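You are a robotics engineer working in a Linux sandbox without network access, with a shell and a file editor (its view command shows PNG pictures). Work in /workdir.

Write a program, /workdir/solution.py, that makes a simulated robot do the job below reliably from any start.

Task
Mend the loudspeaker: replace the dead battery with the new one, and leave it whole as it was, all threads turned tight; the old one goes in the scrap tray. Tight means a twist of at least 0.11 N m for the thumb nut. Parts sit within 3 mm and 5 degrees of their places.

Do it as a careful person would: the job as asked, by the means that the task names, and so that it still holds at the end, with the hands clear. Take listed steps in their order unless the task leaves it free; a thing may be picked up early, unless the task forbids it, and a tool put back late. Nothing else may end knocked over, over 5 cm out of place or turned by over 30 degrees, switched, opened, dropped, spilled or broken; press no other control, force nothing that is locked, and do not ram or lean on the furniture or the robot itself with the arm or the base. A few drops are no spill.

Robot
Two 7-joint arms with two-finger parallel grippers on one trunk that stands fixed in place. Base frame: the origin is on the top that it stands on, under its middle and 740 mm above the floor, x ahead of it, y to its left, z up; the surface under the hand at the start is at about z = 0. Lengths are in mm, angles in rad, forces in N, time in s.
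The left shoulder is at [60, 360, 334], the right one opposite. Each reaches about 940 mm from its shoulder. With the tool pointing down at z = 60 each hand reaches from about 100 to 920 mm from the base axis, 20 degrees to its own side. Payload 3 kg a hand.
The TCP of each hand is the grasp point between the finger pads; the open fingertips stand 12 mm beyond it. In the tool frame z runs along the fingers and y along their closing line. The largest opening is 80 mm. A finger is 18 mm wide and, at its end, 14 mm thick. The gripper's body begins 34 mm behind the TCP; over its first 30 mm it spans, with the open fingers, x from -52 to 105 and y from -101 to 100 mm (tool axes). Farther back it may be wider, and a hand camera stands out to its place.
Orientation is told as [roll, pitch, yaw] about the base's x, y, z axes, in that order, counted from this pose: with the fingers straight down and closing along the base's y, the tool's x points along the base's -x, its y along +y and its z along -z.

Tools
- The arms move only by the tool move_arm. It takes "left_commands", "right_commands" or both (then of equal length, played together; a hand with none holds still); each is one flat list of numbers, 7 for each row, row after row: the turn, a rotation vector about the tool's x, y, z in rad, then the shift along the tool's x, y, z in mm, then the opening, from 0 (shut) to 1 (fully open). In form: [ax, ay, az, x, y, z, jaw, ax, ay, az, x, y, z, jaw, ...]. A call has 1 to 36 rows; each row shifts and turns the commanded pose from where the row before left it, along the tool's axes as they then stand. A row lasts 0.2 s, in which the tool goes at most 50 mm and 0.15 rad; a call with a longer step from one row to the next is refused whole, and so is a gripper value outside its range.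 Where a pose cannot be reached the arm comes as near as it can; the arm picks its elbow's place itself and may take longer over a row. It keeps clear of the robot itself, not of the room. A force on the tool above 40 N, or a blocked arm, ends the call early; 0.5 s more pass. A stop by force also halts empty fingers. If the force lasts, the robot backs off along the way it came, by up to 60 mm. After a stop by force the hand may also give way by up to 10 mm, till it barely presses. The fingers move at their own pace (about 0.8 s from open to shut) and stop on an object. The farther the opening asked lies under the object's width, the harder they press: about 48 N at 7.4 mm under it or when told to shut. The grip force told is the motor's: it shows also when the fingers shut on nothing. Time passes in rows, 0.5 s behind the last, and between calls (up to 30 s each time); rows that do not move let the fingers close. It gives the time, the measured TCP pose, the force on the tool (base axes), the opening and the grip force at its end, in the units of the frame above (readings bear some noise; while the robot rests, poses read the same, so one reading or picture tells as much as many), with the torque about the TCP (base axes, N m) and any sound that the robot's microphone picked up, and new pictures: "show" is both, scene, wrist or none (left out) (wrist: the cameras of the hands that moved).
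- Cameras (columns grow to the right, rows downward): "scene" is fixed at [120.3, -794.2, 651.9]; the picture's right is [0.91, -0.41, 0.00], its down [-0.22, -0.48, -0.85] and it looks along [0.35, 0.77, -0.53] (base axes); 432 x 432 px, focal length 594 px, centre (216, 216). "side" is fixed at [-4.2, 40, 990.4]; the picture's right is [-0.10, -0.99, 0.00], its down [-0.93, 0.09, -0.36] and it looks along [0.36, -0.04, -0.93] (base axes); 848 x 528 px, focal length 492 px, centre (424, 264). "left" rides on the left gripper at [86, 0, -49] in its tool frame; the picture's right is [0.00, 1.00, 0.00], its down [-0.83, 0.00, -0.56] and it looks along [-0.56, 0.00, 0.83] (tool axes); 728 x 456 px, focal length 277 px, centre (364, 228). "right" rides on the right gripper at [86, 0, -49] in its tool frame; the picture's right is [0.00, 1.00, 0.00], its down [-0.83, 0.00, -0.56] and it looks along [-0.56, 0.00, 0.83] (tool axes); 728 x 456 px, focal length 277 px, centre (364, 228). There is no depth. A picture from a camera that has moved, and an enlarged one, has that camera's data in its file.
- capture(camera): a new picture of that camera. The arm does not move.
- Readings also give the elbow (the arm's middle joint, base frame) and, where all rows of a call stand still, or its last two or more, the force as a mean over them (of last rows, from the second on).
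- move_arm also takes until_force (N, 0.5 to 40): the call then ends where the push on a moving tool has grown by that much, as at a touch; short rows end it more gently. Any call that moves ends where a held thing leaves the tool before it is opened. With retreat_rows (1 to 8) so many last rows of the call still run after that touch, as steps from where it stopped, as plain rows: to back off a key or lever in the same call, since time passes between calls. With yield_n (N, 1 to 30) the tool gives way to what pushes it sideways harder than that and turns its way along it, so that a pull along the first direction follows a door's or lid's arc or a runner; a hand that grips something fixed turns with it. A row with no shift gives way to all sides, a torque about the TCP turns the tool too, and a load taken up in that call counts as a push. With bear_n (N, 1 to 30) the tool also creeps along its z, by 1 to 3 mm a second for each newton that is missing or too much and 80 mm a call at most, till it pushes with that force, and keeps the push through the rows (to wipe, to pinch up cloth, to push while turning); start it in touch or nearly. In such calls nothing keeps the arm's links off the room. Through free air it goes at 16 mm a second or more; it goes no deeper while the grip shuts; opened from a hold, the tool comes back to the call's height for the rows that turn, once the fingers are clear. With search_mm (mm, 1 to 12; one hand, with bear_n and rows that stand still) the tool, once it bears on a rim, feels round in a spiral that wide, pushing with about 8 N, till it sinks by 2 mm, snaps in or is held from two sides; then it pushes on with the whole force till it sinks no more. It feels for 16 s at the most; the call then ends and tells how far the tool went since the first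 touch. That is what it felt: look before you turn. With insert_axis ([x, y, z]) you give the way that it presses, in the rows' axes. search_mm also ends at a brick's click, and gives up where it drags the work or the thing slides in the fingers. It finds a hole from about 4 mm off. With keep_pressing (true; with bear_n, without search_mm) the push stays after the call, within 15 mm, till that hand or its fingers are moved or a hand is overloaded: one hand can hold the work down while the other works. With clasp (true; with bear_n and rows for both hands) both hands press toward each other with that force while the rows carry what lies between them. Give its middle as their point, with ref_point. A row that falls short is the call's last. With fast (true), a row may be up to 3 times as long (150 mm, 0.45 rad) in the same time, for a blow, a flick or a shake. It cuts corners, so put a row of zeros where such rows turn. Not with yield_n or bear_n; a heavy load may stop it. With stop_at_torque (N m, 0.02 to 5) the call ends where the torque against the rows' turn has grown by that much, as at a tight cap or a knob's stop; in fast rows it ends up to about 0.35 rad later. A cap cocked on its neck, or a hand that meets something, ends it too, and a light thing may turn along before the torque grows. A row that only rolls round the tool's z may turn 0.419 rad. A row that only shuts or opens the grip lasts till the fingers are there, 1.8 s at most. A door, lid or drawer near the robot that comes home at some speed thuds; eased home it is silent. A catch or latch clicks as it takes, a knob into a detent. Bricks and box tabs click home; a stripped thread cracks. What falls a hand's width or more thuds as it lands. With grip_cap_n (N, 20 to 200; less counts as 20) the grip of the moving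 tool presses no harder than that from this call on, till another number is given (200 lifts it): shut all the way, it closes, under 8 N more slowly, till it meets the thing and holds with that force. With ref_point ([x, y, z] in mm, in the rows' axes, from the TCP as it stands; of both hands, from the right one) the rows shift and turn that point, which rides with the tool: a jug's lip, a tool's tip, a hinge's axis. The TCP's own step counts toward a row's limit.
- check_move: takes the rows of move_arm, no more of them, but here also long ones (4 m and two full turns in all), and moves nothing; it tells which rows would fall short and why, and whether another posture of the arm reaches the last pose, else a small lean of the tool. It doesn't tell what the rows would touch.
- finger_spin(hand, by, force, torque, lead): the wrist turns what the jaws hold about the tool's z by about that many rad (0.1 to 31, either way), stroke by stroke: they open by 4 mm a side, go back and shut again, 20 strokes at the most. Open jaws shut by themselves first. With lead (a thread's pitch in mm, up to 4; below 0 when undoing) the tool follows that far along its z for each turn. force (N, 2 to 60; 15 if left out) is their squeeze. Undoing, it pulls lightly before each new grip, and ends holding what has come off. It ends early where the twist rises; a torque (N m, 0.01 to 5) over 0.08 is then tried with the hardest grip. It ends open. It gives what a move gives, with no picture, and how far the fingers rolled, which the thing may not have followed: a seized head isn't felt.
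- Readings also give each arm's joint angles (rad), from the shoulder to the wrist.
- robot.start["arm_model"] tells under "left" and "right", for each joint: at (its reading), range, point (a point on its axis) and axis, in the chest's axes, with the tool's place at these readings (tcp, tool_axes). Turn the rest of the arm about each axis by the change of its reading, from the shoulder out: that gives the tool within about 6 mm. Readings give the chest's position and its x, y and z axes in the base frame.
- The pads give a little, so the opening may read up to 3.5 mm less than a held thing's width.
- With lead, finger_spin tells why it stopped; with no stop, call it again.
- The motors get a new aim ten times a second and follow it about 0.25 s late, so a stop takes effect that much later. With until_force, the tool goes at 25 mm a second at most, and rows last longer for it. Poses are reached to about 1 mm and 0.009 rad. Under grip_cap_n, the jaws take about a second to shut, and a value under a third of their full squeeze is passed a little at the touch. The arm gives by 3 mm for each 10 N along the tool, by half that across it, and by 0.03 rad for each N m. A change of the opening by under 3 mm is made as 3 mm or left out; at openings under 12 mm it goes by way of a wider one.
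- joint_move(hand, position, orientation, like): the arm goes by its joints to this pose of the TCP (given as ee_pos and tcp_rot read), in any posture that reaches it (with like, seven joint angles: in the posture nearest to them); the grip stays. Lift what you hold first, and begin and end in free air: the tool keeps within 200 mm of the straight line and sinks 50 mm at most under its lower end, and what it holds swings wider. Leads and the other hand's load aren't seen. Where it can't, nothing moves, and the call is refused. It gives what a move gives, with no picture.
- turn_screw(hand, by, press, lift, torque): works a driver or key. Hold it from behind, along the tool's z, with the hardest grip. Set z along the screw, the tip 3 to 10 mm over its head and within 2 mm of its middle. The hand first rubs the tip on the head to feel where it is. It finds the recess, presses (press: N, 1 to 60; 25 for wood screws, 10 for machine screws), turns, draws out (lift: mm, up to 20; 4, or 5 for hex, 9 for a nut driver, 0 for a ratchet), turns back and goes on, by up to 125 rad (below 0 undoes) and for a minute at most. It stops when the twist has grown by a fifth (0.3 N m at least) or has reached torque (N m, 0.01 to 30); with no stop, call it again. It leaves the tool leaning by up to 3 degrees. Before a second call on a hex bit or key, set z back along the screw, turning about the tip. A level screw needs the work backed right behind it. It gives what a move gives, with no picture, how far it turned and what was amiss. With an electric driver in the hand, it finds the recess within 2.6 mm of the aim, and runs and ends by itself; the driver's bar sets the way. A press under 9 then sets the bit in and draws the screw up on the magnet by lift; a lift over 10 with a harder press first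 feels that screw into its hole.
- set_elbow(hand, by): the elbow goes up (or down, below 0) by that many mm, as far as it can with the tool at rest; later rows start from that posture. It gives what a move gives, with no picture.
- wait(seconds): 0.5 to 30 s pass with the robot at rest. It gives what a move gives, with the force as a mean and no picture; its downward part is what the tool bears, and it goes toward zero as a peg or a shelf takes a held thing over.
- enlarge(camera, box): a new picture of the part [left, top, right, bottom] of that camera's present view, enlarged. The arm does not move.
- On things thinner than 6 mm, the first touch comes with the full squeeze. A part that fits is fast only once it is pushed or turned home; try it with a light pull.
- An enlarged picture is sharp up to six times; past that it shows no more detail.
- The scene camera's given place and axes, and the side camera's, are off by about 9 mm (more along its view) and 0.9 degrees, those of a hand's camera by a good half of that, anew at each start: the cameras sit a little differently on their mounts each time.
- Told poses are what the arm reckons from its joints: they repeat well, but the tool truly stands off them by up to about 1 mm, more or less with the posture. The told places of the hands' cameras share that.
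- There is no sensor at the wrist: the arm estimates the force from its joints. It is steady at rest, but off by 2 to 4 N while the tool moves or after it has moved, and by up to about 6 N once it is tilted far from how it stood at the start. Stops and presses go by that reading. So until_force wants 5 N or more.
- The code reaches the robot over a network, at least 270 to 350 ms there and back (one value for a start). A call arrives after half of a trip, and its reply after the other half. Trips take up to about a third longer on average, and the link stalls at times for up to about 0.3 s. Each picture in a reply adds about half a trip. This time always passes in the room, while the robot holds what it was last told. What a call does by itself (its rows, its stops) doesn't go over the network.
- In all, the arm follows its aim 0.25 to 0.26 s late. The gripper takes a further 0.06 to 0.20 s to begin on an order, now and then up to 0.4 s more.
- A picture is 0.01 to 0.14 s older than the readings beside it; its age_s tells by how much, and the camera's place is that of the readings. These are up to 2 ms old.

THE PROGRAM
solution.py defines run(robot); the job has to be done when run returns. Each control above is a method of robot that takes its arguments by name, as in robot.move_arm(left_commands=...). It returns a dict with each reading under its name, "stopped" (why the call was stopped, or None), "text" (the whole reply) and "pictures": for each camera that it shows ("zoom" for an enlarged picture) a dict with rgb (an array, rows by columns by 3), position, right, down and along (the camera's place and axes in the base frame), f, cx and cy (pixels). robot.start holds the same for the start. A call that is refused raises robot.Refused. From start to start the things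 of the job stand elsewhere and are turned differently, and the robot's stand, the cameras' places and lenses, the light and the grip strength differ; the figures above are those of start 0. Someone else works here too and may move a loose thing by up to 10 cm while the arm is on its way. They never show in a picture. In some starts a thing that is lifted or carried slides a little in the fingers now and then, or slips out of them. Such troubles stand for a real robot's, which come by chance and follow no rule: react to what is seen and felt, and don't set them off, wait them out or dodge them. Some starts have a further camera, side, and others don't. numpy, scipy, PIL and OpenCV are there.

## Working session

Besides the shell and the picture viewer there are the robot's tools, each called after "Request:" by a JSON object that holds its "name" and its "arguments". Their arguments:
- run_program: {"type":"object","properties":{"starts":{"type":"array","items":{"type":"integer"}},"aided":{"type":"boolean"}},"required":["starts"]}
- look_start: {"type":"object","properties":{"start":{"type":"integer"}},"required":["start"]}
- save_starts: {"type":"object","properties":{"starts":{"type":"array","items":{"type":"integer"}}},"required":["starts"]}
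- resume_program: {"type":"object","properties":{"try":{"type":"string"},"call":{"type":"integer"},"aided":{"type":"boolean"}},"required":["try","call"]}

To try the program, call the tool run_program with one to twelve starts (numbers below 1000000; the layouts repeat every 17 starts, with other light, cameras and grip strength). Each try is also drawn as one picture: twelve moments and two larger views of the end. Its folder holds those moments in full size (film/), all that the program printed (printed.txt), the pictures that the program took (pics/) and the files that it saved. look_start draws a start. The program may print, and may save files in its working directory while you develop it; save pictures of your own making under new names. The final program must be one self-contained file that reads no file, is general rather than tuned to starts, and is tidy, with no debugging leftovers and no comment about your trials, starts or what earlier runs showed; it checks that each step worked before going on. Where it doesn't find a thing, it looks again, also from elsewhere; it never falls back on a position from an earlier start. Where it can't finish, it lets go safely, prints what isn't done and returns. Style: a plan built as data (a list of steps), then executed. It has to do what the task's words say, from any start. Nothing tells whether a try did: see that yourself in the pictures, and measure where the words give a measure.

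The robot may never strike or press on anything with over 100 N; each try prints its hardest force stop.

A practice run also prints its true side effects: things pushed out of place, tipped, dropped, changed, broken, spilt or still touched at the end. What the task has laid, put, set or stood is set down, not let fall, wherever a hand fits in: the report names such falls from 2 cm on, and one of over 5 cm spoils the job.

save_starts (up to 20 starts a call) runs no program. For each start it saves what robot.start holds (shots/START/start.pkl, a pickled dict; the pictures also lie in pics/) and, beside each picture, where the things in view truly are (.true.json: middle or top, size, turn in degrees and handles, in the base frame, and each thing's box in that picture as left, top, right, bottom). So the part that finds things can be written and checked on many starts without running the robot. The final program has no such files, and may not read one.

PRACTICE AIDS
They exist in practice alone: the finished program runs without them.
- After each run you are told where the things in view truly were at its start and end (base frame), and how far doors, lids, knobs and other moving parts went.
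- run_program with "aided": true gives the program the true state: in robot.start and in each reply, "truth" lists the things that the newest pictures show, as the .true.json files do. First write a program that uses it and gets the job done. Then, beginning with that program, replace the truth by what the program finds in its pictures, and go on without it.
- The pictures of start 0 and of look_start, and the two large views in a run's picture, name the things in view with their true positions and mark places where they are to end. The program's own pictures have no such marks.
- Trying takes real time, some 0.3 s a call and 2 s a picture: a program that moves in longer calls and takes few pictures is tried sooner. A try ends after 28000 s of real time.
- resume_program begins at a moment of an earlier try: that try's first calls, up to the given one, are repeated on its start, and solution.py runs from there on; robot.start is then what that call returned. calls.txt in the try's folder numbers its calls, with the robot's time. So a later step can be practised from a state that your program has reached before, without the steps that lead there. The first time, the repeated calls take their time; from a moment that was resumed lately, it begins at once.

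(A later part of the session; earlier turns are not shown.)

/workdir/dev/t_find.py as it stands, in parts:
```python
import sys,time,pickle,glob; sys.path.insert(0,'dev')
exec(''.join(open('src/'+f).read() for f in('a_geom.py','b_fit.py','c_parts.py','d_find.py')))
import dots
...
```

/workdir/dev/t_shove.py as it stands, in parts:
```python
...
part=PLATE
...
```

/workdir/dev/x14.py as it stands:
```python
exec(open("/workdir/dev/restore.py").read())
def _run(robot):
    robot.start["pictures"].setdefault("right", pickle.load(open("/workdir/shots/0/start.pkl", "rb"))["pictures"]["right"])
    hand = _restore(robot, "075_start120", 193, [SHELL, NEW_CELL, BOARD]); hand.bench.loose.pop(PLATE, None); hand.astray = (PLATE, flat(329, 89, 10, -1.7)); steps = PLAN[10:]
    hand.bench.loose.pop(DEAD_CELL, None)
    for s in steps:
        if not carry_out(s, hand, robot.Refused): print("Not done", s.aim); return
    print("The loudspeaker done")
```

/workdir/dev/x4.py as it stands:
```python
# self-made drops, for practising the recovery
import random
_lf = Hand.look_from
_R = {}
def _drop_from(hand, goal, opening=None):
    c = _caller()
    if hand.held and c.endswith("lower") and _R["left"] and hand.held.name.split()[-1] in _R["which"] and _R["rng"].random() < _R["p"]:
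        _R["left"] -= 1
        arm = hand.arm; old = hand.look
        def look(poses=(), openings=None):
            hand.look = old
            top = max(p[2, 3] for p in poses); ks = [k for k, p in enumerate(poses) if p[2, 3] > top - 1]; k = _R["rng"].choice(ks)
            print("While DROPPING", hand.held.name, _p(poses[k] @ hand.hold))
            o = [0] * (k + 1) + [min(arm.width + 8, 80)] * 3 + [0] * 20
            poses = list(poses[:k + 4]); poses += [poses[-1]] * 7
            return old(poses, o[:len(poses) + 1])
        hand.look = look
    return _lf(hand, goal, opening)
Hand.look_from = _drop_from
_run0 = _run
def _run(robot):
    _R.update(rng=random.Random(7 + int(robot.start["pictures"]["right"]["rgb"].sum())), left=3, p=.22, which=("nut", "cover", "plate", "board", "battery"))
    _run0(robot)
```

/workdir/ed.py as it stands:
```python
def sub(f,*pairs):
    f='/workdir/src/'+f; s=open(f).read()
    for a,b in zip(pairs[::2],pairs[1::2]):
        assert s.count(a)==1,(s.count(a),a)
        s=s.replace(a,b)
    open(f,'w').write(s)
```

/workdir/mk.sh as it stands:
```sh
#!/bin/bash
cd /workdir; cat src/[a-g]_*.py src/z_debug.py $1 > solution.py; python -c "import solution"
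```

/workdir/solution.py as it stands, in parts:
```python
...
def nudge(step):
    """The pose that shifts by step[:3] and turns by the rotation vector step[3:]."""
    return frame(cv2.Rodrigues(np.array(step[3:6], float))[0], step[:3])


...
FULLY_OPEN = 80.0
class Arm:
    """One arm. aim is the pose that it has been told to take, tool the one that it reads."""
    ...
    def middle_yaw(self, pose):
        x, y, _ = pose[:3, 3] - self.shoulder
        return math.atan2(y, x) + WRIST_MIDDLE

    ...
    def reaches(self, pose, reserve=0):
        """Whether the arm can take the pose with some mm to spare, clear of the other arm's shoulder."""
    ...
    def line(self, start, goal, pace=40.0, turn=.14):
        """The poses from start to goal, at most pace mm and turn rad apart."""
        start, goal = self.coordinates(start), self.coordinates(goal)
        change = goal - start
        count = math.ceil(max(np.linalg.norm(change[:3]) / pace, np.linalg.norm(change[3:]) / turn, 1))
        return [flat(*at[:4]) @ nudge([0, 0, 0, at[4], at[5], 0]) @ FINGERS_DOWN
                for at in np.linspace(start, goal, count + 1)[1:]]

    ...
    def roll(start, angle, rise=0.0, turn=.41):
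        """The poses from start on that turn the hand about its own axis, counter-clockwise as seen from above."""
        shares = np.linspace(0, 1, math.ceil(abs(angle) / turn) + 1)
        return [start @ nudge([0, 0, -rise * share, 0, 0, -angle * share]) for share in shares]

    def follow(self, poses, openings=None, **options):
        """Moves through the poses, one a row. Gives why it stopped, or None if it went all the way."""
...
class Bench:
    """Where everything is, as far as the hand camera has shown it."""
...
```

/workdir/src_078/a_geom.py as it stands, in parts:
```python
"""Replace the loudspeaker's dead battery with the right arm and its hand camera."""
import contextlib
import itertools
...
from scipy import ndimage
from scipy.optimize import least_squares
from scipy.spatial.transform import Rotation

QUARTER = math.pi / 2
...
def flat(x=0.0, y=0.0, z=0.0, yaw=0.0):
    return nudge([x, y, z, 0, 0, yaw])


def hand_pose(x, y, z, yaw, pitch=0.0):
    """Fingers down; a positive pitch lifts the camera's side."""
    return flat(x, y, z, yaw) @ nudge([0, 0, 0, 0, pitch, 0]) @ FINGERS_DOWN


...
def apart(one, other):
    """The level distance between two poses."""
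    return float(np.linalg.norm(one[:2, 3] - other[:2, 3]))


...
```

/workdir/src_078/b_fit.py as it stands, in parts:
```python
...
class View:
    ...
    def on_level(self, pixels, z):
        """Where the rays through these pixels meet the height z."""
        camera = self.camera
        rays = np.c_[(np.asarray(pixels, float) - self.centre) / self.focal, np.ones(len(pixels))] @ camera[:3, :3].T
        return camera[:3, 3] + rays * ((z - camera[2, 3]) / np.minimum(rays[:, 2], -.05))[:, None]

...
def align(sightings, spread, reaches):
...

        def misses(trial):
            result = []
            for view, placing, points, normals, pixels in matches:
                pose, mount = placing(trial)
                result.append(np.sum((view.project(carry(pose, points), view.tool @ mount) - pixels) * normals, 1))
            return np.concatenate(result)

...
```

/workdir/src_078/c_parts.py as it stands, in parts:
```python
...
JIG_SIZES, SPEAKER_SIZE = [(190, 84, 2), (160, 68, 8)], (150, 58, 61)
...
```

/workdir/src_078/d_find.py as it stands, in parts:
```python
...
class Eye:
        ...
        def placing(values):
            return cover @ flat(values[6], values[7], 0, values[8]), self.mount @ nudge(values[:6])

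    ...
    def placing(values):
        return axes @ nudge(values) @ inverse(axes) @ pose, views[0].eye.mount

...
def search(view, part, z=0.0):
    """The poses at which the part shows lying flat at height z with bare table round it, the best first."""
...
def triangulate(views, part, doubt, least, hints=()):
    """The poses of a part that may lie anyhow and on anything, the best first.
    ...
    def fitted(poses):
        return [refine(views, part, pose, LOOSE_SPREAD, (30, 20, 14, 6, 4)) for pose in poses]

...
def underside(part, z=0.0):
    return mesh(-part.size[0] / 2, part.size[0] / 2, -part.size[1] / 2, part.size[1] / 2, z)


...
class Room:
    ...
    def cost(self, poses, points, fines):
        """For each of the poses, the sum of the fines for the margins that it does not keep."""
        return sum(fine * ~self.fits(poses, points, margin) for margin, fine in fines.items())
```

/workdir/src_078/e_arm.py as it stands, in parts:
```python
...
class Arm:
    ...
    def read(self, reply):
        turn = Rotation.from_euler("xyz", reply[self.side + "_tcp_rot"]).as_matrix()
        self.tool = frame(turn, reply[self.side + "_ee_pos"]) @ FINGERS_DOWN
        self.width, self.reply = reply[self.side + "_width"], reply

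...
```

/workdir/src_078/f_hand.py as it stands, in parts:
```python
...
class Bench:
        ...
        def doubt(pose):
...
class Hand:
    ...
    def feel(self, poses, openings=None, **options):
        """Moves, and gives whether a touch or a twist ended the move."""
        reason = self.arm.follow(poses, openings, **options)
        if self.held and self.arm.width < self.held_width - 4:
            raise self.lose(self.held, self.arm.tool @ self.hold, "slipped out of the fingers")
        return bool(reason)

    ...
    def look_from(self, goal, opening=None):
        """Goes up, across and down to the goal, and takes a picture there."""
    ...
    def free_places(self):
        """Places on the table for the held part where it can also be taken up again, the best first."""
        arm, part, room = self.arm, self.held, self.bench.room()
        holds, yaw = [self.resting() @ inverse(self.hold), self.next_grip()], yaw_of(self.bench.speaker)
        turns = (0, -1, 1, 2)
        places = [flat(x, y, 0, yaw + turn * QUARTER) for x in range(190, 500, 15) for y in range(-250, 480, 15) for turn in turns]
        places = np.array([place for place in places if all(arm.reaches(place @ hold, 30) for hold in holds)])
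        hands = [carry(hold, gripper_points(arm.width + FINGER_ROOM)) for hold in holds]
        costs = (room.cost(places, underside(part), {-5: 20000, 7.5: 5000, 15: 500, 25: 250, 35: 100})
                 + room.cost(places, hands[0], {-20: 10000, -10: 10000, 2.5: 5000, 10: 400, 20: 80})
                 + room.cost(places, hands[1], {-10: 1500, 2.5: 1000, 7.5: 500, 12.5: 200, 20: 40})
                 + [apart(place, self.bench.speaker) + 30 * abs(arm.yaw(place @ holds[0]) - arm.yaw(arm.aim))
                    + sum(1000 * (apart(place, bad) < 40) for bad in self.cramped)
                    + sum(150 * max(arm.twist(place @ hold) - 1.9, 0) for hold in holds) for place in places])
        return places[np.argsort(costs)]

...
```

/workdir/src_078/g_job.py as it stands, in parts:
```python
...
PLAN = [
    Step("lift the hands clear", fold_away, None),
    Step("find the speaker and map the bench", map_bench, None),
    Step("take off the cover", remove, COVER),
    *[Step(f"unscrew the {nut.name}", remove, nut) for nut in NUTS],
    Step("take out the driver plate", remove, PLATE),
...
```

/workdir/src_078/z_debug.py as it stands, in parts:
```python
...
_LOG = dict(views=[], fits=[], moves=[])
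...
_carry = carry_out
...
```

```bash
cd /workdir && awk 'length>122 {print FILENAME":"FNR": "$0}' src/[a-g]_*.py; grep -n "underside(\|on_level\|SPEAKER_SIZE\|refused\|Refused" src/*.py dev/x4.py dev/x14.py | cut -c1-150
```

```text
src/f_hand.py:160:         up, onward = arm.line(arm.aim, start, pace / 2), [start, *arm.line(start, end, pace), end, *arm.line(end, goal, pace)]
src/f_hand.py:218:             roughs = triangulate(views, part, lambda pose: doubt(pose) + .2 * sum(apart(pose, old) < 25 for old in tried), .25)
src/f_hand.py:232:         """The grip on a part at that place that leaves the most room, and its cost; one that suits if it is to be fitted."""
src/f_hand.py:257:             tips = [ahead @ hand_pose(along - half - 14, 0, height, flip * QUARTER) for along in range(-15, length + 1, 5)]
src/f_hand.py:311:         view = self.look_from(max([expected @ pose for pose in poses], key=lambda pose: self.arm.reaches(pose, 20)), FULLY_OPEN)
src/f_hand.py:359:         self.feel([*arm.line(arm.aim, above), above, *arm.line(above, near, 4), *arm.line(near, below, 1.5)], until_force=8)
src/f_hand.py:401:         places = [flat(x, y, 0, yaw + turn * QUARTER) for x in range(190, 500, 15) for y in range(-250, 480, 15) for turn in turns]
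src/b_fit.py:48:    def on_level(self, pixels, z):
src/c_parts.py:62:JIG_SIZES, SPEAKER_SIZE = [(190, 84, 2), (160, 68, 8)], (150, 58, 61)
src/d_find.py:198:def underside(part, z=0.0):
src/e_arm.py:138:            with contextlib.suppress(self.robot.Refused):
src/f_hand.py:78:                    and self.room(part, on_ground=False).fits([place], underside(part), -2.5)[0])
src/f_hand.py:143:            load = np.vstack([body_of(self.held.size), underside(self.held)])
src/f_hand.py:263:                cost = room.cost([goal], underside(part), dict.fromkeys((-10, -5, 0, 12, 25), 250))[0]
src/f_hand.py:404:        costs = (room.cost(places, underside(part), {-5: 20000, 7.5: 5000, 15: 500, 25: 250, 35: 100})
src/g_job.py:281:def carry_out(step, hand, refused):
src/g_job.py:293:        except (Setback, refused) as trouble:
src/g_job.py:298:def withdraw(hand, refused):
src/g_job.py:304:        with contextlib.suppress(Setback, refused):
src/g_job.py:311:        if not carry_out(step, hand, robot.Refused):
src/g_job.py:312:            withdraw(hand, robot.Refused)
src/z_debug.py:46:def carry_out(step, hand, refused):
src/z_debug.py:48:    return _carry(step, hand, refused)
dev/x14.py:7:        if not carry_out(s, hand, robot.Refused): print("Not done", s.aim); return
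```

```bash
cd /workdir && cat > _e.py <<'EOF'
from ed import sub
sub('a_geom.py', 'from scipy.optimize import least_squares\n', '',
'''"""Replace the loudspeaker's dead battery with the right arm and its hand camera."""
''',
'''"""Replaces the loudspeaker's dead battery.

The right hand does the work by its own camera; the left one only helps to turn over a part that has fallen.
The job is the list PLAN at the end of this file. Lengths are in mm, angles in rad.
"""
''')
sub('b_fit.py', '''    def on_level(self, pixels, z):
        """Where the rays through these pixels meet the height z."""
        camera = self.camera
        rays = np.c_[(np.asarray(pixels, float) - self.centre) / self.focal, np.ones(len(pixels))] @ camera[:3, :3].T
        return camera[:3, 3] + rays * ((z - camera[2, 3]) / np.minimum(rays[:, 2], -.05))[:, None]

''', '', 'def misses(trial):', 'def misses(guess):', 'placing(trial)', 'placing(guess)')
sub('c_parts.py', 'JIG_SIZES, SPEAKER_SIZE = [(190, 84, 2), (160, 68, 8)], (150, 58, 61)', 'JIG_SIZES = [(190, 84, 2), (160, 68, 8)]')
sub('d_find.py', 'def underside(part, z=0.0):', 'def underside(part):', 'part.size[1] / 2, part.size[1] / 2, z)', 'part.size[1] / 2, part.size[1] / 2, 0)')
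sub('f_hand.py',
'''        up, onward = arm.line(arm.aim, start, pace / 2), [start, *arm.line(start, end, pace), end, *arm.line(end, goal, pace)]
''',
'''        up = arm.line(arm.aim, start, pace / 2)
        onward = [start, *arm.line(start, end, pace), end, *arm.line(end, goal, pace)]
''',
'''            roughs = triangulate(views, part, lambda pose: doubt(pose) + .2 * sum(apart(pose, old) < 25 for old in tried), .25)
''',
'''            roughs = triangulate(views, part,
                                 lambda pose: doubt(pose) + .2 * sum(apart(pose, old) < 25 for old in tried), .25)
''',
'''        """The grip on a part at that place that leaves the most room, and its cost; one that suits if it is to be fitted."""
''',
'''        """The grip on a part at that place that leaves the most room, and its cost.

        For a part that is to be fitted, a grip that suits the speaker comes first."""
''',
'''            tips = [ahead @ hand_pose(along - half - 14, 0, height, flip * QUARTER) for along in range(-15, length + 1, 5)]
''',
'''            tips = [ahead @ hand_pose(along - half - 14, 0, height, flip * QUARTER)
                    for along in range(-15, length + 1, 5)]
''',
'''        view = self.look_from(max([expected @ pose for pose in poses], key=lambda pose: self.arm.reaches(pose, 20)), FULLY_OPEN)
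''',
'''        lookout = max([expected @ pose for pose in poses], key=lambda pose: self.arm.reaches(pose, 20))
        view = self.look_from(lookout, FULLY_OPEN)
''',
'''        self.feel([*arm.line(arm.aim, above), above, *arm.line(above, near, 4), *arm.line(near, below, 1.5)], until_force=8)
''',
'''        path = [*arm.line(arm.aim, above), above, *arm.line(above, near, 4), *arm.line(near, below, 1.5)]
        self.feel(path, until_force=8)
''',
'''        places = [flat(x, y, 0, yaw + turn * QUARTER) for x in range(190, 500, 15) for y in range(-250, 480, 15) for turn in turns]
''',
'''        places = [flat(x, y, 0, yaw + turn * QUARTER)
                  for x in range(190, 500, 15) for y in range(-250, 480, 15) for turn in (0, -1, 1, 2)]
''',
'''        turns = (0, -1, 1, 2)
''', '')
sub('g_job.py',
'def carry_out(step, hand, refused):', 'def carry_out(step, hand):',
'''        except (Setback, refused) as trouble:
''',
'''        except Exception as trouble:  # a setback, a refused call or anything unforeseen
''',
'def withdraw(hand, refused):', 'def withdraw(hand):',
'contextlib.suppress(Setback, refused)', 'contextlib.suppress(Exception)',
'carry_out(step, hand, robot.Refused)', 'carry_out(step, hand)',
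'withdraw(hand, robot.Refused)', 'withdraw(hand)')
sub('z_debug.py', 'def carry_out(step, hand, refused):', 'def carry_out(step, hand):', '_carry(step, hand, refused)', '_carry(step, hand)')
EOF
python _e.py && sed -i 's/carry_out(s, hand, robot.Refused)/carry_out(s, hand)/' dev/x1[34].py && ./build.sh && python dev/t_shove.py | sed -n 8,10p && ./build.sh final && tail -45 solution.py && awk 'length>122' solution.py | wc -l
```

```text
1629 solution.py
0 1 30 True True True True True True 27.0
0 1 60 True True True True True True 0.6
0 1 90 True True True True True True 0.1
1570 solution.py
    Step("put the dead battery in the scrap tray", scrap, DEAD_CELL),
    Step("put in the new battery", fit, NEW_CELL),
    Step("put back the board", fit, BOARD),
    Step("put back the driver plate", fit, PLATE),
    *[Step(f"screw the {nut.name} tight", screw_on, nut) for nut in NUTS],
    Step("clip the cover on", clip_on, COVER),
    Step("check the speaker and stand back", stand_back, None),
]


def carry_out(step, hand):
    """Tries a step till it has worked, each time with an empty hand. Gives whether it did."""
    for _ in range(ATTEMPTS):
        try:
            if hand.held:
                hand.lay_aside()
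            if step.part:
                hand.survey()
            if hand.astray:
                hand.recover()
            step.action(hand, step.part)
            return True
        except Exception as trouble:  # a setback, a refused call or anything unforeseen
            print(f"While trying to {step.aim}: {trouble}.")
    return False


def withdraw(hand):
    """Sets down what the hand holds, opens it and lifts it clear, as far as each of these can be done."""
    arm = hand.arm
    for action in (lambda: hand.held and hand.lay_aside(),
                   lambda: hand.held and hand.feel(arm.line(arm.aim, raised(arm.aim, -arm.aim[2, 3])), until_force=8),
                   hand.let_go, lambda: arm.go(arm.line(arm.aim, raised(arm.aim, max(300 - arm.aim[2, 3], 0))))):
            action()


def run(robot):
    hand = Hand(robot)
    for number, step in enumerate(PLAN):
        if not carry_out(step, hand):
            withdraw(hand)
            print("Not done: " + "; ".join(rest.aim for rest in PLAN[number:]) + ".")
            return
    print("The loudspeaker is mended.")
0
```

Request:
{"name": "run_program", "arguments": {"starts": [134,135,137,138,139,140,141,142,143,144,145,146]}}

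```text
start 134: the program ran to its end; ended at 745 s after 221 calls; force stops 0; side effects: none; picture: runs/080_start134/film.png
truly, at the start (base frame, mm): new battery middle [242.0, 40.0, 5.0], turned -98.0 degrees; grille cover middle [318.0, 130.0, 40.0], turned -90.0 degrees; scrap tray top [217.0, -89.0, 4.0], turned 121.0 degrees; leaflet middle [536.0, 142.0, 133.0], turned -80.0 degrees; power bank sleeve middle [468.0, -325.0, 41.0], turned -90.0 degrees; speaker back shell middle [318.0, 130.0, 28.0], turned -90.0 degrees
truly, at the end (base frame, mm): new battery middle [319.0, 130.0, 23.0], turned -90.0 degrees; grille cover middle [318.0, 130.0, 40.0], turned -90.0 degrees; dead battery middle [217.0, -88.0, 9.0], turned -89.0 degrees; scrap tray top [217.0, -88.0, 4.0], turned 121.0 degrees; leaflet middle [536.0, 142.0, 133.0], turned -80.0 degrees; speaker back shell middle [318.0, 130.0, 28.0], turned -90.0 degrees; scrap tray middle [217.0, -88.0, 12.0], turned -59.0 degrees
The loudspeaker is mended.

start 135: the program ran to its end; ended at 775 s after 227 calls; force stops 0; side effects: none; picture: runs/080_start135/film.png
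truly, at the start (base frame, mm): new battery middle [398.0, 226.0, 5.0], turned 51.0 degrees; grille cover middle [268.0, 230.0, 40.0], turned -90.0 degrees; scrap tray top [275.0, -2.0, 4.0], turned -111.0 degrees; leaflet middle [549.0, 303.0, 133.0], turned -88.0 degrees; scrap tray middle [275.0, -2.0, 12.0], turned 69.0 degrees; speaker back shell middle [268.0, 230.0, 28.0], turned -90.0 degrees; power bank sleeve middle [418.0, -225.0, 41.0], turned -90.0 degrees
truly, at the end (base frame, mm): new battery middle [268.0, 230.0, 23.0], turned -90.0 degrees; grille cover middle [268.0, 230.0, 40.0], turned -90.0 degrees; dead battery middle [277.0, -1.0, 9.0], turned -82.0 degrees; scrap tray top [275.0, -2.0, 4.0], turned -111.0 degrees; speaker back shell middle [268.0, 230.0, 28.0], turned -90.0 degrees; scrap tray middle [275.0, -2.0, 12.0], turned 69.0 degrees; leaflet middle [549.0, 303.0, 133.0], turned -88.0 degrees
The loudspeaker is mended.

start 137: the program ran to its end; ended at 728 s after 212 calls; force stops 0; side effects: none; picture: runs/080_start137/film.png
truly, at the start (base frame, mm): new battery middle [153.0, 117.0, 5.0], turned -145.0 degrees; grille cover middle [268.0, 80.0, 40.0], turned -90.0 degrees; scrap tray top [216.0, -171.0, 4.0], turned 133.0 degrees; leaflet middle [509.0, 50.0, 133.0], turned -84.0 degrees; power bank sleeve middle [418.0, -375.0, 41.0], turned -90.0 degrees
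truly, at the end (base frame, mm): new battery middle [268.0, 80.0, 23.0], turned -91.0 degrees; grille cover middle [268.0, 80.0, 40.0], turned -90.0 degrees; dead battery middle [215.0, -169.0, 9.0], turned -137.0 degrees; scrap tray top [216.0, -171.0, 4.0], turned 133.0 degrees; leaflet middle [509.0, 50.0, 133.0], turned -84.0 degrees; speaker back shell middle [268.0, 80.0, 28.0], turned -90.0 degrees; scrap tray middle [216.0, -171.0, 12.0], turned -47.0 degrees
The loudspeaker is mended.

start 138: the program ran to its end; ended at 812 s after 228 calls; force stops 0; side effects: none; picture: runs/080_start138/film.png
truly, at the start (base frame, mm): new battery middle [222.0, -42.0, 5.0], turned -56.0 degrees; grille cover middle [318.0, 80.0, 40.0], turned -90.0 degrees; scrap tray top [383.0, -162.0, 4.0], turned 73.0 degrees; leaflet middle [613.0, 176.0, 133.0], turned -96.0 degrees; power bank sleeve middle [468.0, -375.0, 41.0], turned -90.0 degrees; scrap tray middle [383.0, -162.0, 12.0], turned -107.0 degrees; round cell middle [258.0, -330.0, 36.0], turned -90.0 degrees; round cell middle [258.0, -364.0, 36.0], turned -90.0 degrees; speaker back shell middle [318.0, 80.0, 28.0], turned -90.0 degrees
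truly, at the end (base frame, mm): new battery middle [318.0, 81.0, 23.0], turned -90.0 degrees; grille cover middle [318.0, 80.0, 40.0], turned -90.0 degrees; dead battery middle [385.0, -161.0, 9.0], turned -78.0 degrees; scrap tray top [383.0, -162.0, 4.0], turned 73.0 degrees; speaker back shell middle [318.0, 80.0, 28.0], turned -90.0 degrees; scrap tray middle [383.0, -162.0, 12.0], turned -107.0 degrees; leaflet middle [613.0, 176.0, 133.0], turned -96.0 degrees
While trying to put back the board: the fingers have no hold on the board yet.
While trying to put back the board: the board slipped out of the fingers.
The loudspeaker is mended.

start 139: the program ran to its end; ended at 844 s after 239 calls; force stops 0; side effects: none; picture: runs/080_start139/film.png
truly, at the start (base frame, mm): new battery middle [352.0, -41.0, 5.0], turned -27.0 degrees; grille cover middle [318.0, 130.0, 40.0], turned -90.0 degrees; scrap tray top [373.0, -181.0, 4.0], turned 103.0 degrees; leaflet middle [583.0, 198.0, 133.0], turned -93.0 degrees; power bank sleeve middle [468.0, -325.0, 41.0], turned -90.0 degrees; scrap tray middle [373.0, -181.0, 12.0], turned -77.0 degrees; upper cell spacer middle [403.0, -390.0, 12.0], turned -90.0 degrees; lower cell spacer middle [338.0, -390.0, 7.0], turned -90.0 degrees
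truly, at the end (base frame, mm): new battery middle [318.0, 129.0, 23.0], turned -90.0 degrees; grille cover middle [318.0, 130.0, 40.0], turned -90.0 degrees; dead battery middle [375.0, -184.0, 9.0], turned 163.0 degrees; scrap tray top [373.0, -181.0, 4.0], turned 103.0 degrees; speaker back shell middle [318.0, 130.0, 28.0], turned -90.0 degrees; leaflet middle [583.0, 198.0, 133.0], turned -93.0 degrees; scrap tray middle [373.0, -181.0, 12.0], turned -77.0 degrees
While trying to take off the cover: the cover slipped out of the fingers.
While trying to put back the driver plate: the fingers met something on their way to the driver plate.
The loudspeaker is mended.

start 140: the program ran to its end; ended at 736 s after 214 calls; force stops 0; side effects: none; picture: runs/080_start140/film.png
truly, at the start (base frame, mm): new battery middle [405.0, -39.0, 5.0], turned -126.0 degrees; grille cover middle [318.0, 130.0, 40.0], turned -90.0 degrees; scrap tray top [258.0, -100.0, 4.0], turned 55.0 degrees; leaflet middle [576.0, 37.0, 133.0], turned -83.0 degrees; speaker back shell middle [318.0, 130.0, 28.0], turned -90.0 degrees; power bank sleeve middle [468.0, -325.0, 41.0], turned -90.0 degrees
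truly, at the end (base frame, mm): new battery middle [318.0, 129.0, 23.0], turned -90.0 degrees; grille cover middle [318.0, 130.0, 40.0], turned -90.0 degrees; dead battery middle [261.0, -100.0, 9.0], turned -95.0 degrees; scrap tray top [258.0, -100.0, 4.0], turned 55.0 degrees; leaflet middle [576.0, 37.0, 133.0], turned -83.0 degrees; speaker back shell middle [318.0, 130.0, 28.0], turned -90.0 degrees; scrap tray middle [258.0, -100.0, 12.0], turned -125.0 degrees
The loudspeaker is mended.

start 141: the program ran to its end; ended at 776 s after 222 calls; force stops 0; side effects: none; picture: runs/080_start141/film.png
truly, at the start (base frame, mm): new battery middle [151.0, 48.0, 5.0], turned 158.0 degrees; grille cover middle [318.0, 230.0, 40.0], turned -90.0 degrees; scrap tray top [264.0, -38.0, 4.0], turned 177.0 degrees; leaflet middle [561.0, 302.0, 133.0], turned -95.0 degrees; power bank sleeve middle [468.0, -225.0, 41.0], turned -90.0 degrees; scrap tray middle [264.0, -38.0, 12.0], turned -3.0 degrees; speaker back shell middle [318.0, 230.0, 28.0], turned -90.0 degrees; round cell middle [258.0, -180.0, 36.0], turned -90.0 degrees
truly, at the end (base frame, mm): new battery middle [318.0, 229.0, 23.0], turned -90.0 degrees; grille cover middle [318.0, 230.0, 40.0], turned -89.0 degrees; dead battery middle [265.0, -39.0, 9.0], turned -63.0 degrees; scrap tray top [264.0, -38.0, 4.0], turned 177.0 degrees; speaker back shell middle [318.0, 230.0, 28.0], turned -90.0 degrees; leaflet middle [561.0, 302.0, 133.0], turned -95.0 degrees; scrap tray middle [264.0, -38.0, 12.0], turned -3.0 degrees
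While trying to put back the driver plate: the fingers have no hold on the driver plate yet.
The loudspeaker is mended.

start 142: the program ran to its end; ended at 817 s after 235 calls; force stops 0; side effects: none; picture: runs/080_start142/film.png
truly, at the start (base frame, mm): new battery middle [353.0, 155.0, 5.0], turned 175.0 degrees; grille cover middle [268.0, 130.0, 40.0], turned -90.0 degrees; scrap tray top [257.0, -97.0, 4.0], turned -104.0 degrees; leaflet middle [535.0, 140.0, 133.0], turned -93.0 degrees; power bank sleeve middle [418.0, -325.0, 41.0], turned -90.0 degrees; scrap tray middle [257.0, -97.0, 12.0], turned 76.0 degrees
truly, at the end (base frame, mm): new battery middle [268.0, 130.0, 23.0], turned -90.0 degrees; grille cover middle [268.0, 130.0, 40.0], turned -90.0 degrees; dead battery middle [258.0, -95.0, 9.0], turned -104.0 degrees; scrap tray top [257.0, -97.0, 4.0], turned -104.0 degrees; speaker back shell middle [268.0, 130.0, 28.0], turned -90.0 degrees; scrap tray middle [257.0, -97.0, 12.0], turned 76.0 degrees; leaflet middle [535.0, 140.0, 133.0], turned -93.0 degrees
While trying to put in the new battery: the new battery slipped out of the fingers.
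The loudspeaker is mended.

start 143: the program ran to its end; ended at 743 s after 216 calls; force stops 0; side effects: none; picture: runs/080_start143/film.png
truly, at the start (base frame, mm): new battery middle [355.0, 6.0, 5.0], turned 64.0 degrees; grille cover middle [268.0, 80.0, 40.0], turned -90.0 degrees; scrap tray top [324.0, -130.0, 4.0], turned -107.0 degrees; leaflet middle [514.0, 119.0, 133.0], turned -93.0 degrees; power bank sleeve middle [418.0, -375.0, 41.0], turned -90.0 degrees; scrap tray middle [324.0, -130.0, 12.0], turned 73.0 degrees; speaker back shell middle [268.0, 80.0, 28.0], turned -90.0 degrees; upper cell spacer middle [353.0, -440.0, 12.0], turned -90.0 degrees; round cell middle [208.0, -330.0, 36.0], turned -90.0 degrees; round cell middle [208.0, -364.0, 36.0], turned -90.0 degrees; lower cell spacer middle [288.0, -440.0, 7.0], turned -90.0 degrees; round cell middle [208.0, -398.0, 36.0], turned -90.0 degrees
truly, at the end (base frame, mm): new battery middle [269.0, 80.0, 23.0], turned -90.0 degrees; grille cover middle [268.0, 80.0, 40.0], turned -90.0 degrees; dead battery middle [325.0, -128.0, 9.0], turned -107.0 degrees; scrap tray top [324.0, -130.0, 4.0], turned -107.0 degrees; speaker back shell middle [268.0, 80.0, 28.0], turned -90.0 degrees; scrap tray middle [324.0, -130.0, 12.0], turned 73.0 degrees; leaflet middle [514.0, 119.0, 133.0], turned -93.0 degrees
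The loudspeaker is mended.

start 144: the program ran to its end; ended at 858 s after 233 calls; force stops 0; side effects: none; picture: runs/080_start144/film.png
truly, at the start (base frame, mm): new battery middle [226.0, 200.0, 5.0], turned 66.0 degrees; grille cover middle [318.0, 30.0, 40.0], turned -90.0 degrees; scrap tray top [381.0, -281.0, 4.0], turned 93.0 degrees; leaflet middle [523.0, 59.0, 133.0], turned -88.0 degrees; scrap tray middle [381.0, -281.0, 12.0], turned -87.0 degrees; power bank sleeve middle [468.0, -425.0, 41.0], turned -90.0 degrees; speaker back shell middle [318.0, 30.0, 28.0], turned -90.0 degrees; round cell middle [258.0, -380.0, 36.0], turned -90.0 degrees; round cell middle [258.0, -414.0, 36.0], turned -90.0 degrees; upper cell spacer middle [403.0, -490.0, 12.0], turned -90.0 degrees; round cell middle [258.0, -448.0, 36.0], turned -90.0 degrees; lower cell spacer middle [338.0, -490.0, 7.0], turned -90.0 degrees
truly, at the end (base frame, mm): new battery middle [318.0, 29.0, 23.0], turned -90.0 degrees; grille cover middle [318.0, 30.0, 40.0], turned -90.0 degrees; dead battery middle [383.0, -282.0, 9.0], turned -88.0 degrees; scrap tray top [381.0, -281.0, 4.0], turned 93.0 degrees; leaflet middle [523.0, 59.0, 133.0], turned -88.0 degrees; speaker back shell middle [318.0, 30.0, 28.0], turned -90.0 degrees; scrap tray middle [381.0, -281.0, 12.0], turned -87.0 degrees
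While trying to take out the driver plate: the driver plate slipped out of the fingers.
The loudspeaker is mended.

start 145: the program ran to its end; ended at 769 s after 222 calls; force stops 0; side effects: none; picture: runs/080_start145/film.png
truly, at the start (base frame, mm): new battery middle [414.0, 163.0, 5.0], turned 44.0 degrees; grille cover middle [318.0, 130.0, 40.0], turned -90.0 degrees; scrap tray top [429.0, -93.0, 4.0], turned 168.0 degrees; leaflet middle [570.0, 249.0, 133.0], turned -87.0 degrees; scrap tray middle [429.0, -93.0, 12.0], turned -12.0 degrees; speaker back shell middle [318.0, 130.0, 28.0], turned -90.0 degrees; power bank sleeve middle [468.0, -325.0, 41.0], turned -90.0 degrees
truly, at the end (base frame, mm): new battery middle [318.0, 130.0, 23.0], turned -90.0 degrees; grille cover middle [318.0, 130.0, 40.0], turned -90.0 degrees; dead battery middle [429.0, -93.0, 9.0], turned -102.0 degrees; scrap tray top [429.0, -93.0, 4.0], turned 168.0 degrees; speaker back shell middle [318.0, 130.0, 28.0], turned -90.0 degrees; scrap tray middle [429.0, -93.0, 12.0], turned -12.0 degrees; leaflet middle [570.0, 249.0, 133.0], turned -87.0 degrees
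The loudspeaker is mended.

start 146: the program ran to its end; ended at 778 s after 234 calls; force stops 0; side effects: none; picture: runs/080_start146/film.png
truly, at the start (base frame, mm): new battery middle [425.0, 267.0, 5.0], turned -113.0 degrees; grille cover middle [318.0, 230.0, 40.0], turned -90.0 degrees; scrap tray top [400.0, -23.0, 4.0], turned -170.0 degrees; scrap tray middle [400.0, -23.0, 12.0], turned 10.0 degrees; leaflet middle [601.0, 309.0, 133.0], turned -92.0 degrees; power bank sleeve middle [468.0, -225.0, 41.0], turned -90.0 degrees; speaker back shell middle [318.0, 230.0, 28.0], turned -90.0 degrees; round cell middle [258.0, -180.0, 36.0], turned -90.0 degrees
truly, at the end (base frame, mm): new battery middle [318.0, 231.0, 23.0], turned -90.0 degrees; grille cover middle [318.0, 230.0, 40.0], turned -90.0 degrees; dead battery middle [400.0, -25.0, 9.0], turned -80.0 degrees; scrap tray top [400.0, -23.0, 4.0], turned -170.0 degrees; speaker back shell middle [318.0, 230.0, 28.0], turned -90.0 degrees; scrap tray middle [400.0, -23.0, 12.0], turned 10.0 degrees; leaflet middle [601.0, 309.0, 133.0], turned -92.0 degrees
The loudspeaker is mended.
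```

```bash
cd /workdir && python - <<'EOF'
import re,glob
for d in sorted(glob.glob('runs/079_*')):
    L=open(d+'/out.txt').read().split('== ')
    out=[]
    for s in L:
        if s.startswith('screw the'):
            out.append([float(re.search(r'Tz([-0-9.]+)',l)[1]) for l in s.splitlines() if 'TWIST' in l])
    print(d[-3:],out)
EOF
ls runs/080_start139/pics | tail -12; tail -14 runs/080_start139/calls.txt
```

```text
123 [[0.0, 0.07, -0.12], [0.04, 0.02, -0.09, -0.05, -0.07, -0.07]]
124 [[-0.1, -0.08], [-0.09, -0.06]]
125 [[-0.09, -0.12, -0.22, -0.07], [-0.09, -0.02]]
126 [[-0.02, -0.13, -0.04, -0.12], [-0.04, 0.08, 0.02, -0.09, -0.16]]
127 [[-0.06, -0.18], [0.06, 0.05, 0.15]]
128 [[-0.15, -0.25, -0.34], [-0.15, -0.3, -0.34]]
129 [[-0.25, -0.1], [-0.13, -0.06]]
130 [[-0.04, -0.01, 0.02], [-0.14, -0.12]]
131 [[-0.13, -0.06], [-0.09, -0.14, -0.15]]
132 [[-0.01, 0.0, -0.09], [0.01, 0.06, -0.2, 0.02]]
133 [[0.11, 0.09], [-0.14, 0.13]]
136 [[-0.33, -0.1], [-0.08, -0.14]]
276_right.json
276_right.png
277_right.json
277_right.png
279_right.json
279_right.png
280_right.json
280_right.png
289_right.json
289_right.png
290_right.json
290_right.png
226 809.6 s move_arm
227 812.5 s move_arm
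228 816.9 s move_arm
229 819.0 s move_arm
230 823.5 s move_arm
231 829.3 s move_arm
232 830.6 s move_arm
233 831.9 s move_arm
234 833.1 s move_arm
235 834.4 s move_arm
236 835.7 s move_arm
237 837.1 s move_arm
238 840.2 s move_arm
239 843.7 s move_arm
```

View /workdir/runs/080_start139/film.png

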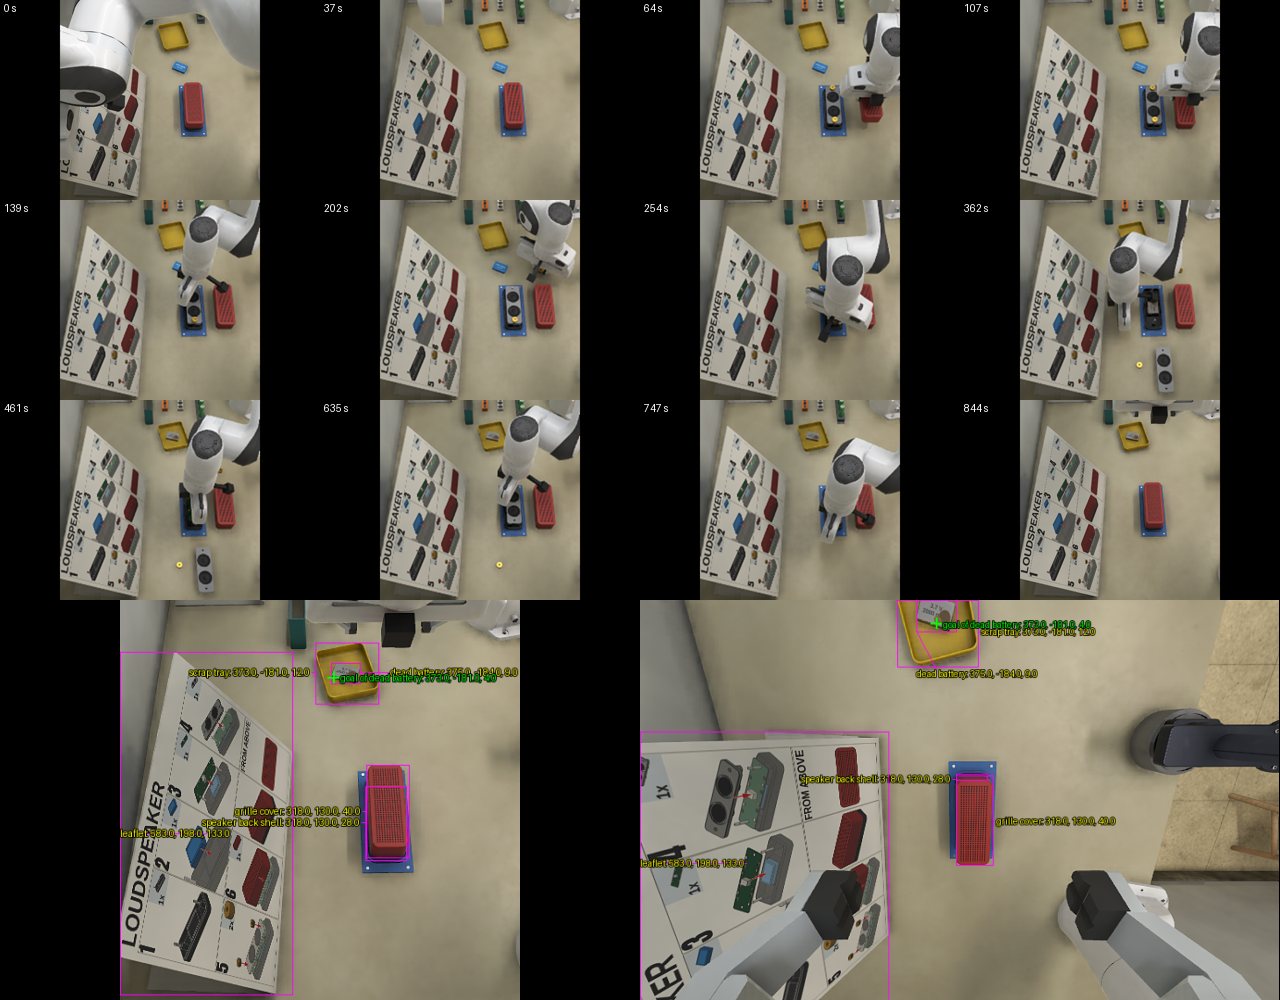

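```bash
cd /workdir && cat > dev/t_nut.py <<'EOF'
import re,glob,sys
for d in sorted(sum((glob.glob('runs/%s_*'%r) for r in sys.argv[1:]),[])):
    for s in open(d+'/out.txt').read().split('== '):
        if not s.startswith('screw the'): continue
        rows=[l for l in s.splitlines() if 'tighten>stroke' in l]
        tot=0; out=[]; prev=None
        for l in rows:
            yaw=float(re.search(r'\| ([-0-9.]+) t',l)[1]); w=float(re.search(r' w([0-9.]+)',l)[1]); tz=float(re.search(r'Tz([-0-9.]+)',l)[1])
            if w>22: prev=yaw; tz0=tz; continue
            a=((prev-yaw+20)%360-20)/57.296; tot+=a; prev=yaw
            if tot>34 or 'TWIST' in l:
                m=re.search(r'stopped in row (\d+)',l)
                out.append('%.2f%s'%(tot,'*r%s(%.2f)'%(m[1],tz-tz0) if m else ''))
        print(d[5:8],d[-3:],*out)
EOF
python dev/t_nut.py 079; grep -m3 -B1 TWIST runs/079_start123/out.txt | cut -c1-260
```

```text
079 123 36.51 37.68*r17(0.17) 38.11*r8(0.04) 38.49*r7(-0.10)
079 123 36.53 38.07*r23(0.07) 38.49*r8(0.03) 38.89*r8(-0.09) 39.31*r8(-0.01) 39.71*r8(-0.05) 40.06*r7(0.03)
079 124 36.53 38.18*r24(-0.04) 38.45*r6(0.02)
079 124 36.51 38.58*r30(-0.05) 38.79*r5(-0.05)
079 125 36.50 38.79*r33(-0.12) 39.21*r8(-0.12) 39.69*r9(-0.21) 39.71*r3(-0.07)
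079 125 36.53 38.54*r29(-0.06) 38.81*r6(0.05)
079 126 36.52 38.07*r23(0.08) 38.54*r9(-0.05) 39.23*r11(-0.11) 39.27*r3(-0.07)
079 126 11.23*r8(0.14) 17.07*r5(0.30) 35.50 36.55 38.48*r29(0.10) 38.93*r8(-0.03) 38.99*r4(-0.10)
079 127 36.52 38.60*r30(-0.08) 38.76*r4(-0.03)
079 127 36.49 37.47*r16(0.12) 38.39*r15(0.04) 38.71*r6(0.16)
079 128 36.52 37.20*r11(0.24) 38.42*r19(0.01) 38.52*r4(-0.09)
079 128 36.55 37.52*r15(0.20) 38.53*r16(-0.03) 38.88*r7(-0.15)
079 129 36.52 38.86*r33(-0.18) 38.89*r3(-0.07)
079 129 36.51 38.74*r32(-0.12) 39.06*r7(-0.10)
079 130 36.51 38.31*r27(-0.03) 38.81*r9(-0.06) 38.92*r4(0.00)
079 130 36.53 38.62*r30(-0.17) 38.80*r5(-0.07)
079 131 36.53 38.57*r29(-0.08) 38.74*r5(-0.08)
079 131 36.52 38.01*r23(0.06) 38.66*r11(-0.09) 38.72*r4(-0.06)
079 132 36.54 37.23*r12(0.10) 38.30*r16(-0.01) 38.32*r2(-0.14)
079 132 23.25*r3(0.21) 36.53 37.76*r19(0.16) 38.46*r11(-0.19) 38.62*r4(0.05)
079 133 36.50 38.04*r23(-0.12) 38.10*r4(0.06)
079 133 36.54 38.56*r30(-0.26) 38.80*r5(-0.09)
079 136 36.51 38.38*r28(-0.22) 38.56*r4(0.01)
079 136 36.52 38.90*r34(-0.02) 38.92*r3(0.00)
#177 t617 screw_on>tighten>stroke (318.1 73.0 61.2 | 178.8 t0.2) d[0.4, 0.1, 0.1] F[0.2, 0.4, 1.6] Tz-0.17 w27.0 q0.3
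#178 t624 screw_on>tighten>stroke (317.2 72.7 61.4 | 112.2 t0.1) d[-0.5, -0.2, 0.4] F[0.4, -1.3, 0.8] Tz0.00 w16.3 q0.1 stopped in row 17: TWIST
#179 t626 screw_on>tighten>stroke (317.2 73.1 61.6 | 178.8 t0.2) d[-0.5, 0.2, 0.6] F[-0.8, 1.9, 1.1] Tz0.03 w27.4 q0.4
#180 t628 screw_on>tighten>stroke (317.6 72.3 61.5 | 153.8 t0.4) d[-0.1, -0.6, 0.5] F[0.3, -0.5, 0.0] Tz0.07 w16.7 q0.3 stopped in row 8: TWIST
#181 t630 screw_on>tighten>stroke (316.8 73.2 60.8 | 179.0 t0.2) d[-0.9, 0.3, -0.2] F[-0.5, -2.0, 0.7] Tz-0.02 w26.6 q0.3
#182 t633 screw_on>tighten>stroke (318.4 72.2 60.8 | 157.4 t0.3) d[0.7, -0.7, -0.2] F[-0.6, -1.8, 1.8] Tz-0.12 w16.3 q0.3 stopped in row 7: TWIST
```

```bash
cd /workdir && cp solution.py solution_080.py && rm -rf src_080 && cp -r src src_080 && sed -n '/^#17[0-7] /p' runs/079_start123/out.txt | cut -c1-200; sed -n 174,178p runs/079_start123/calls.txt; cat > dev/x15.py <<'EOF'
def _run(robot):
    arm = Arm(robot, "right"); _LOG["hand"] = type("H", (), dict(eye=type("E", (), dict(mount=0, table_colour=0)), bench=Bench()))
    def nut(reply):
        return [(o["yaw"], o["foot_top_z"][0]) for o in reply.get("truth") or [] if o["name"] == "thumb nut" and "centre" in o and math.dist(o["centre"][:2], arm.tool[:2, 3]) < 8]
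    top = arm.aim @ nudge([0, 0, 0, 0, 0, -(arm.middle_yaw(arm.aim) + 1.3 - arm.yaw(arm.aim))])
    def back():
        arm.follow([arm.aim, *arm.roll(arm.aim, arm.yaw(top) - arm.yaw(arm.aim)), top], 27)
    base = []
    back()
    for i in range(26):
        p = arm.roll(arm.aim, -.1, 0, .075); arm.follow(p + [p[-1]] * 4, 27); base.append(arm.reply["right_ft_torque"][2])
    back(); arm.follow([arm.aim], 0, show="wrist"); print("RES start", nut(arm.reply), arm.reply["right_grip_force"])
    for i in range(26):
        p = arm.roll(arm.aim, -.1, 0, .075); arm.follow(p + [p[-1]] * 4, 0, show="wrist"); t = arm.reply["right_ft_torque"][2]
        print("RES %.1f hand %.1f nut %s base %.3f Tz %.3f diff %.3f w%.1f" % (.1 * (i + 1), math.degrees(arm.yaw(arm.tool)), nut(arm.reply), base[i], t, t - base[i], arm.width), [l for l in arm.reply["text"].splitlines() if l.startswith("heard")])
        if t - base[i] > .7: break
EOF
./mk.sh dev/x15.py
```

```text
#170 t591 screw_on>tighten>stroke (317.8 72.7 63.9 | -27.5 t0.1) d[0.1, -0.2, 1.1] F[-0.1, -0.2, 0.9] Tz-0.03 w16.7 q-0.3
#171 t595 screw_on>tighten>stroke (317.4 73.1 63.4 | -123.9 t0.1) d[-0.3, 0.2, 0.6] F[-0.2, -1.0, 1.5] Tz-0.01 w27.0 q0.5
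#172 t599 screw_on>tighten>stroke (317.7 72.9 63.3 | -27.6 t0.1) d[0.0, 0.0, 1.1] F[-1.9, -0.5, 0.1] Tz-0.05 w16.3 q-0.3
#173 t603 screw_on>tighten>stroke (318.4 72.6 63.6 | -123.9 t0.1) d[0.7, -0.3, 1.4] F[-0.5, 1.6, -1.3] Tz-0.04 w27.4 q0.5
#174 t606 screw_on>tighten>stroke (317.9 72.7 63.2 | -27.7 t0.3) d[0.2, -0.2, 1.6] F[-2.0, -2.1, 4.2] Tz0.10 w16.7 q-0.3
#175 t610 screw_on>tighten>stroke (317.2 72.9 62.8 | -132.3 t0.2) d[-0.5, 0.0, 1.2] F[-1.2, 0.7, -0.2] Tz-0.12 w26.6 q0.5
#176 t614 screw_on>tighten>stroke (317.5 73.0 62.2 | -19.3 t0.2) d[-0.2, 0.1, 1.1] F[-1.1, -0.9, 1.3] Tz-0.07 w16.7 q-0.3
#177 t617 screw_on>tighten>stroke (318.1 73.0 61.2 | 178.8 t0.2) d[0.4, 0.1, 0.1] F[0.2, 0.4, 1.6] Tz-0.17 w27.0 q0.3
174 606.3 s move_arm
175 609.9 s move_arm
176 614.1 s move_arm
177 617.3 s move_arm
178 623.7 s move_arm
```

Request:
{"name": "resume_program", "arguments": {"try": "079_start123", "call": 177, "aided": true}}

```text
start 123: the program ran to its end; ended at 742 s after 55 calls; force stops 0; side effects: sp nut1 is still touched; picture: runs/081_start123/film.png
truly, at the start (base frame, mm): new battery middle [405.0, -39.0, 5.0], turned -126.0 degrees; grille cover middle [318.0, 130.0, 40.0], turned -90.0 degrees; scrap tray top [258.0, -100.0, 4.0], turned 55.0 degrees; leaflet middle [576.0, 37.0, 133.0], turned -83.0 degrees; power bank sleeve middle [468.0, -325.0, 41.0], turned -90.0 degrees; scrap tray middle [258.0, -100.0, 12.0], turned -125.0 degrees
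truly, at the end (base frame, mm): new battery middle [318.0, 130.0, 23.0], turned -91.0 degrees; amplifier board middle [318.0, 130.0, 33.0], turned -91.0 degrees; driver plate middle [318.0, 130.0, 39.0], turned -91.0 degrees; thumb nut middle [371.0, 318.0, 5.0], turned 27.0 degrees; thumb nut middle [318.0, 72.0, 51.0], turned -145.0 degrees; grille cover middle [205.0, 125.0, 21.0], turned -90.0 degrees; dead battery middle [258.0, -99.0, 9.0], turned -95.0 degrees; scrap tray top [258.0, -100.0, 4.0], turned 55.0 degrees; speaker back shell middle [318.0, 130.0, 28.0], turned -90.0 degrees; scrap tray middle [258.0, -100.0, 12.0], turned -125.0 degrees; leaflet middle [576.0, 37.0, 133.0], turned -83.0 degrees; round cell middle [258.0, -280.0, 36.0], turned -90.0 degrees; round cell middle [258.0, -314.0, 36.0], turned -90.0 degrees; power bank sleeve middle [468.0, -325.0, 41.0], turned -90.0 degrees; round cell middle [258.0, -348.0, 36.0], turned -90.0 degrees
 cpu 0
```

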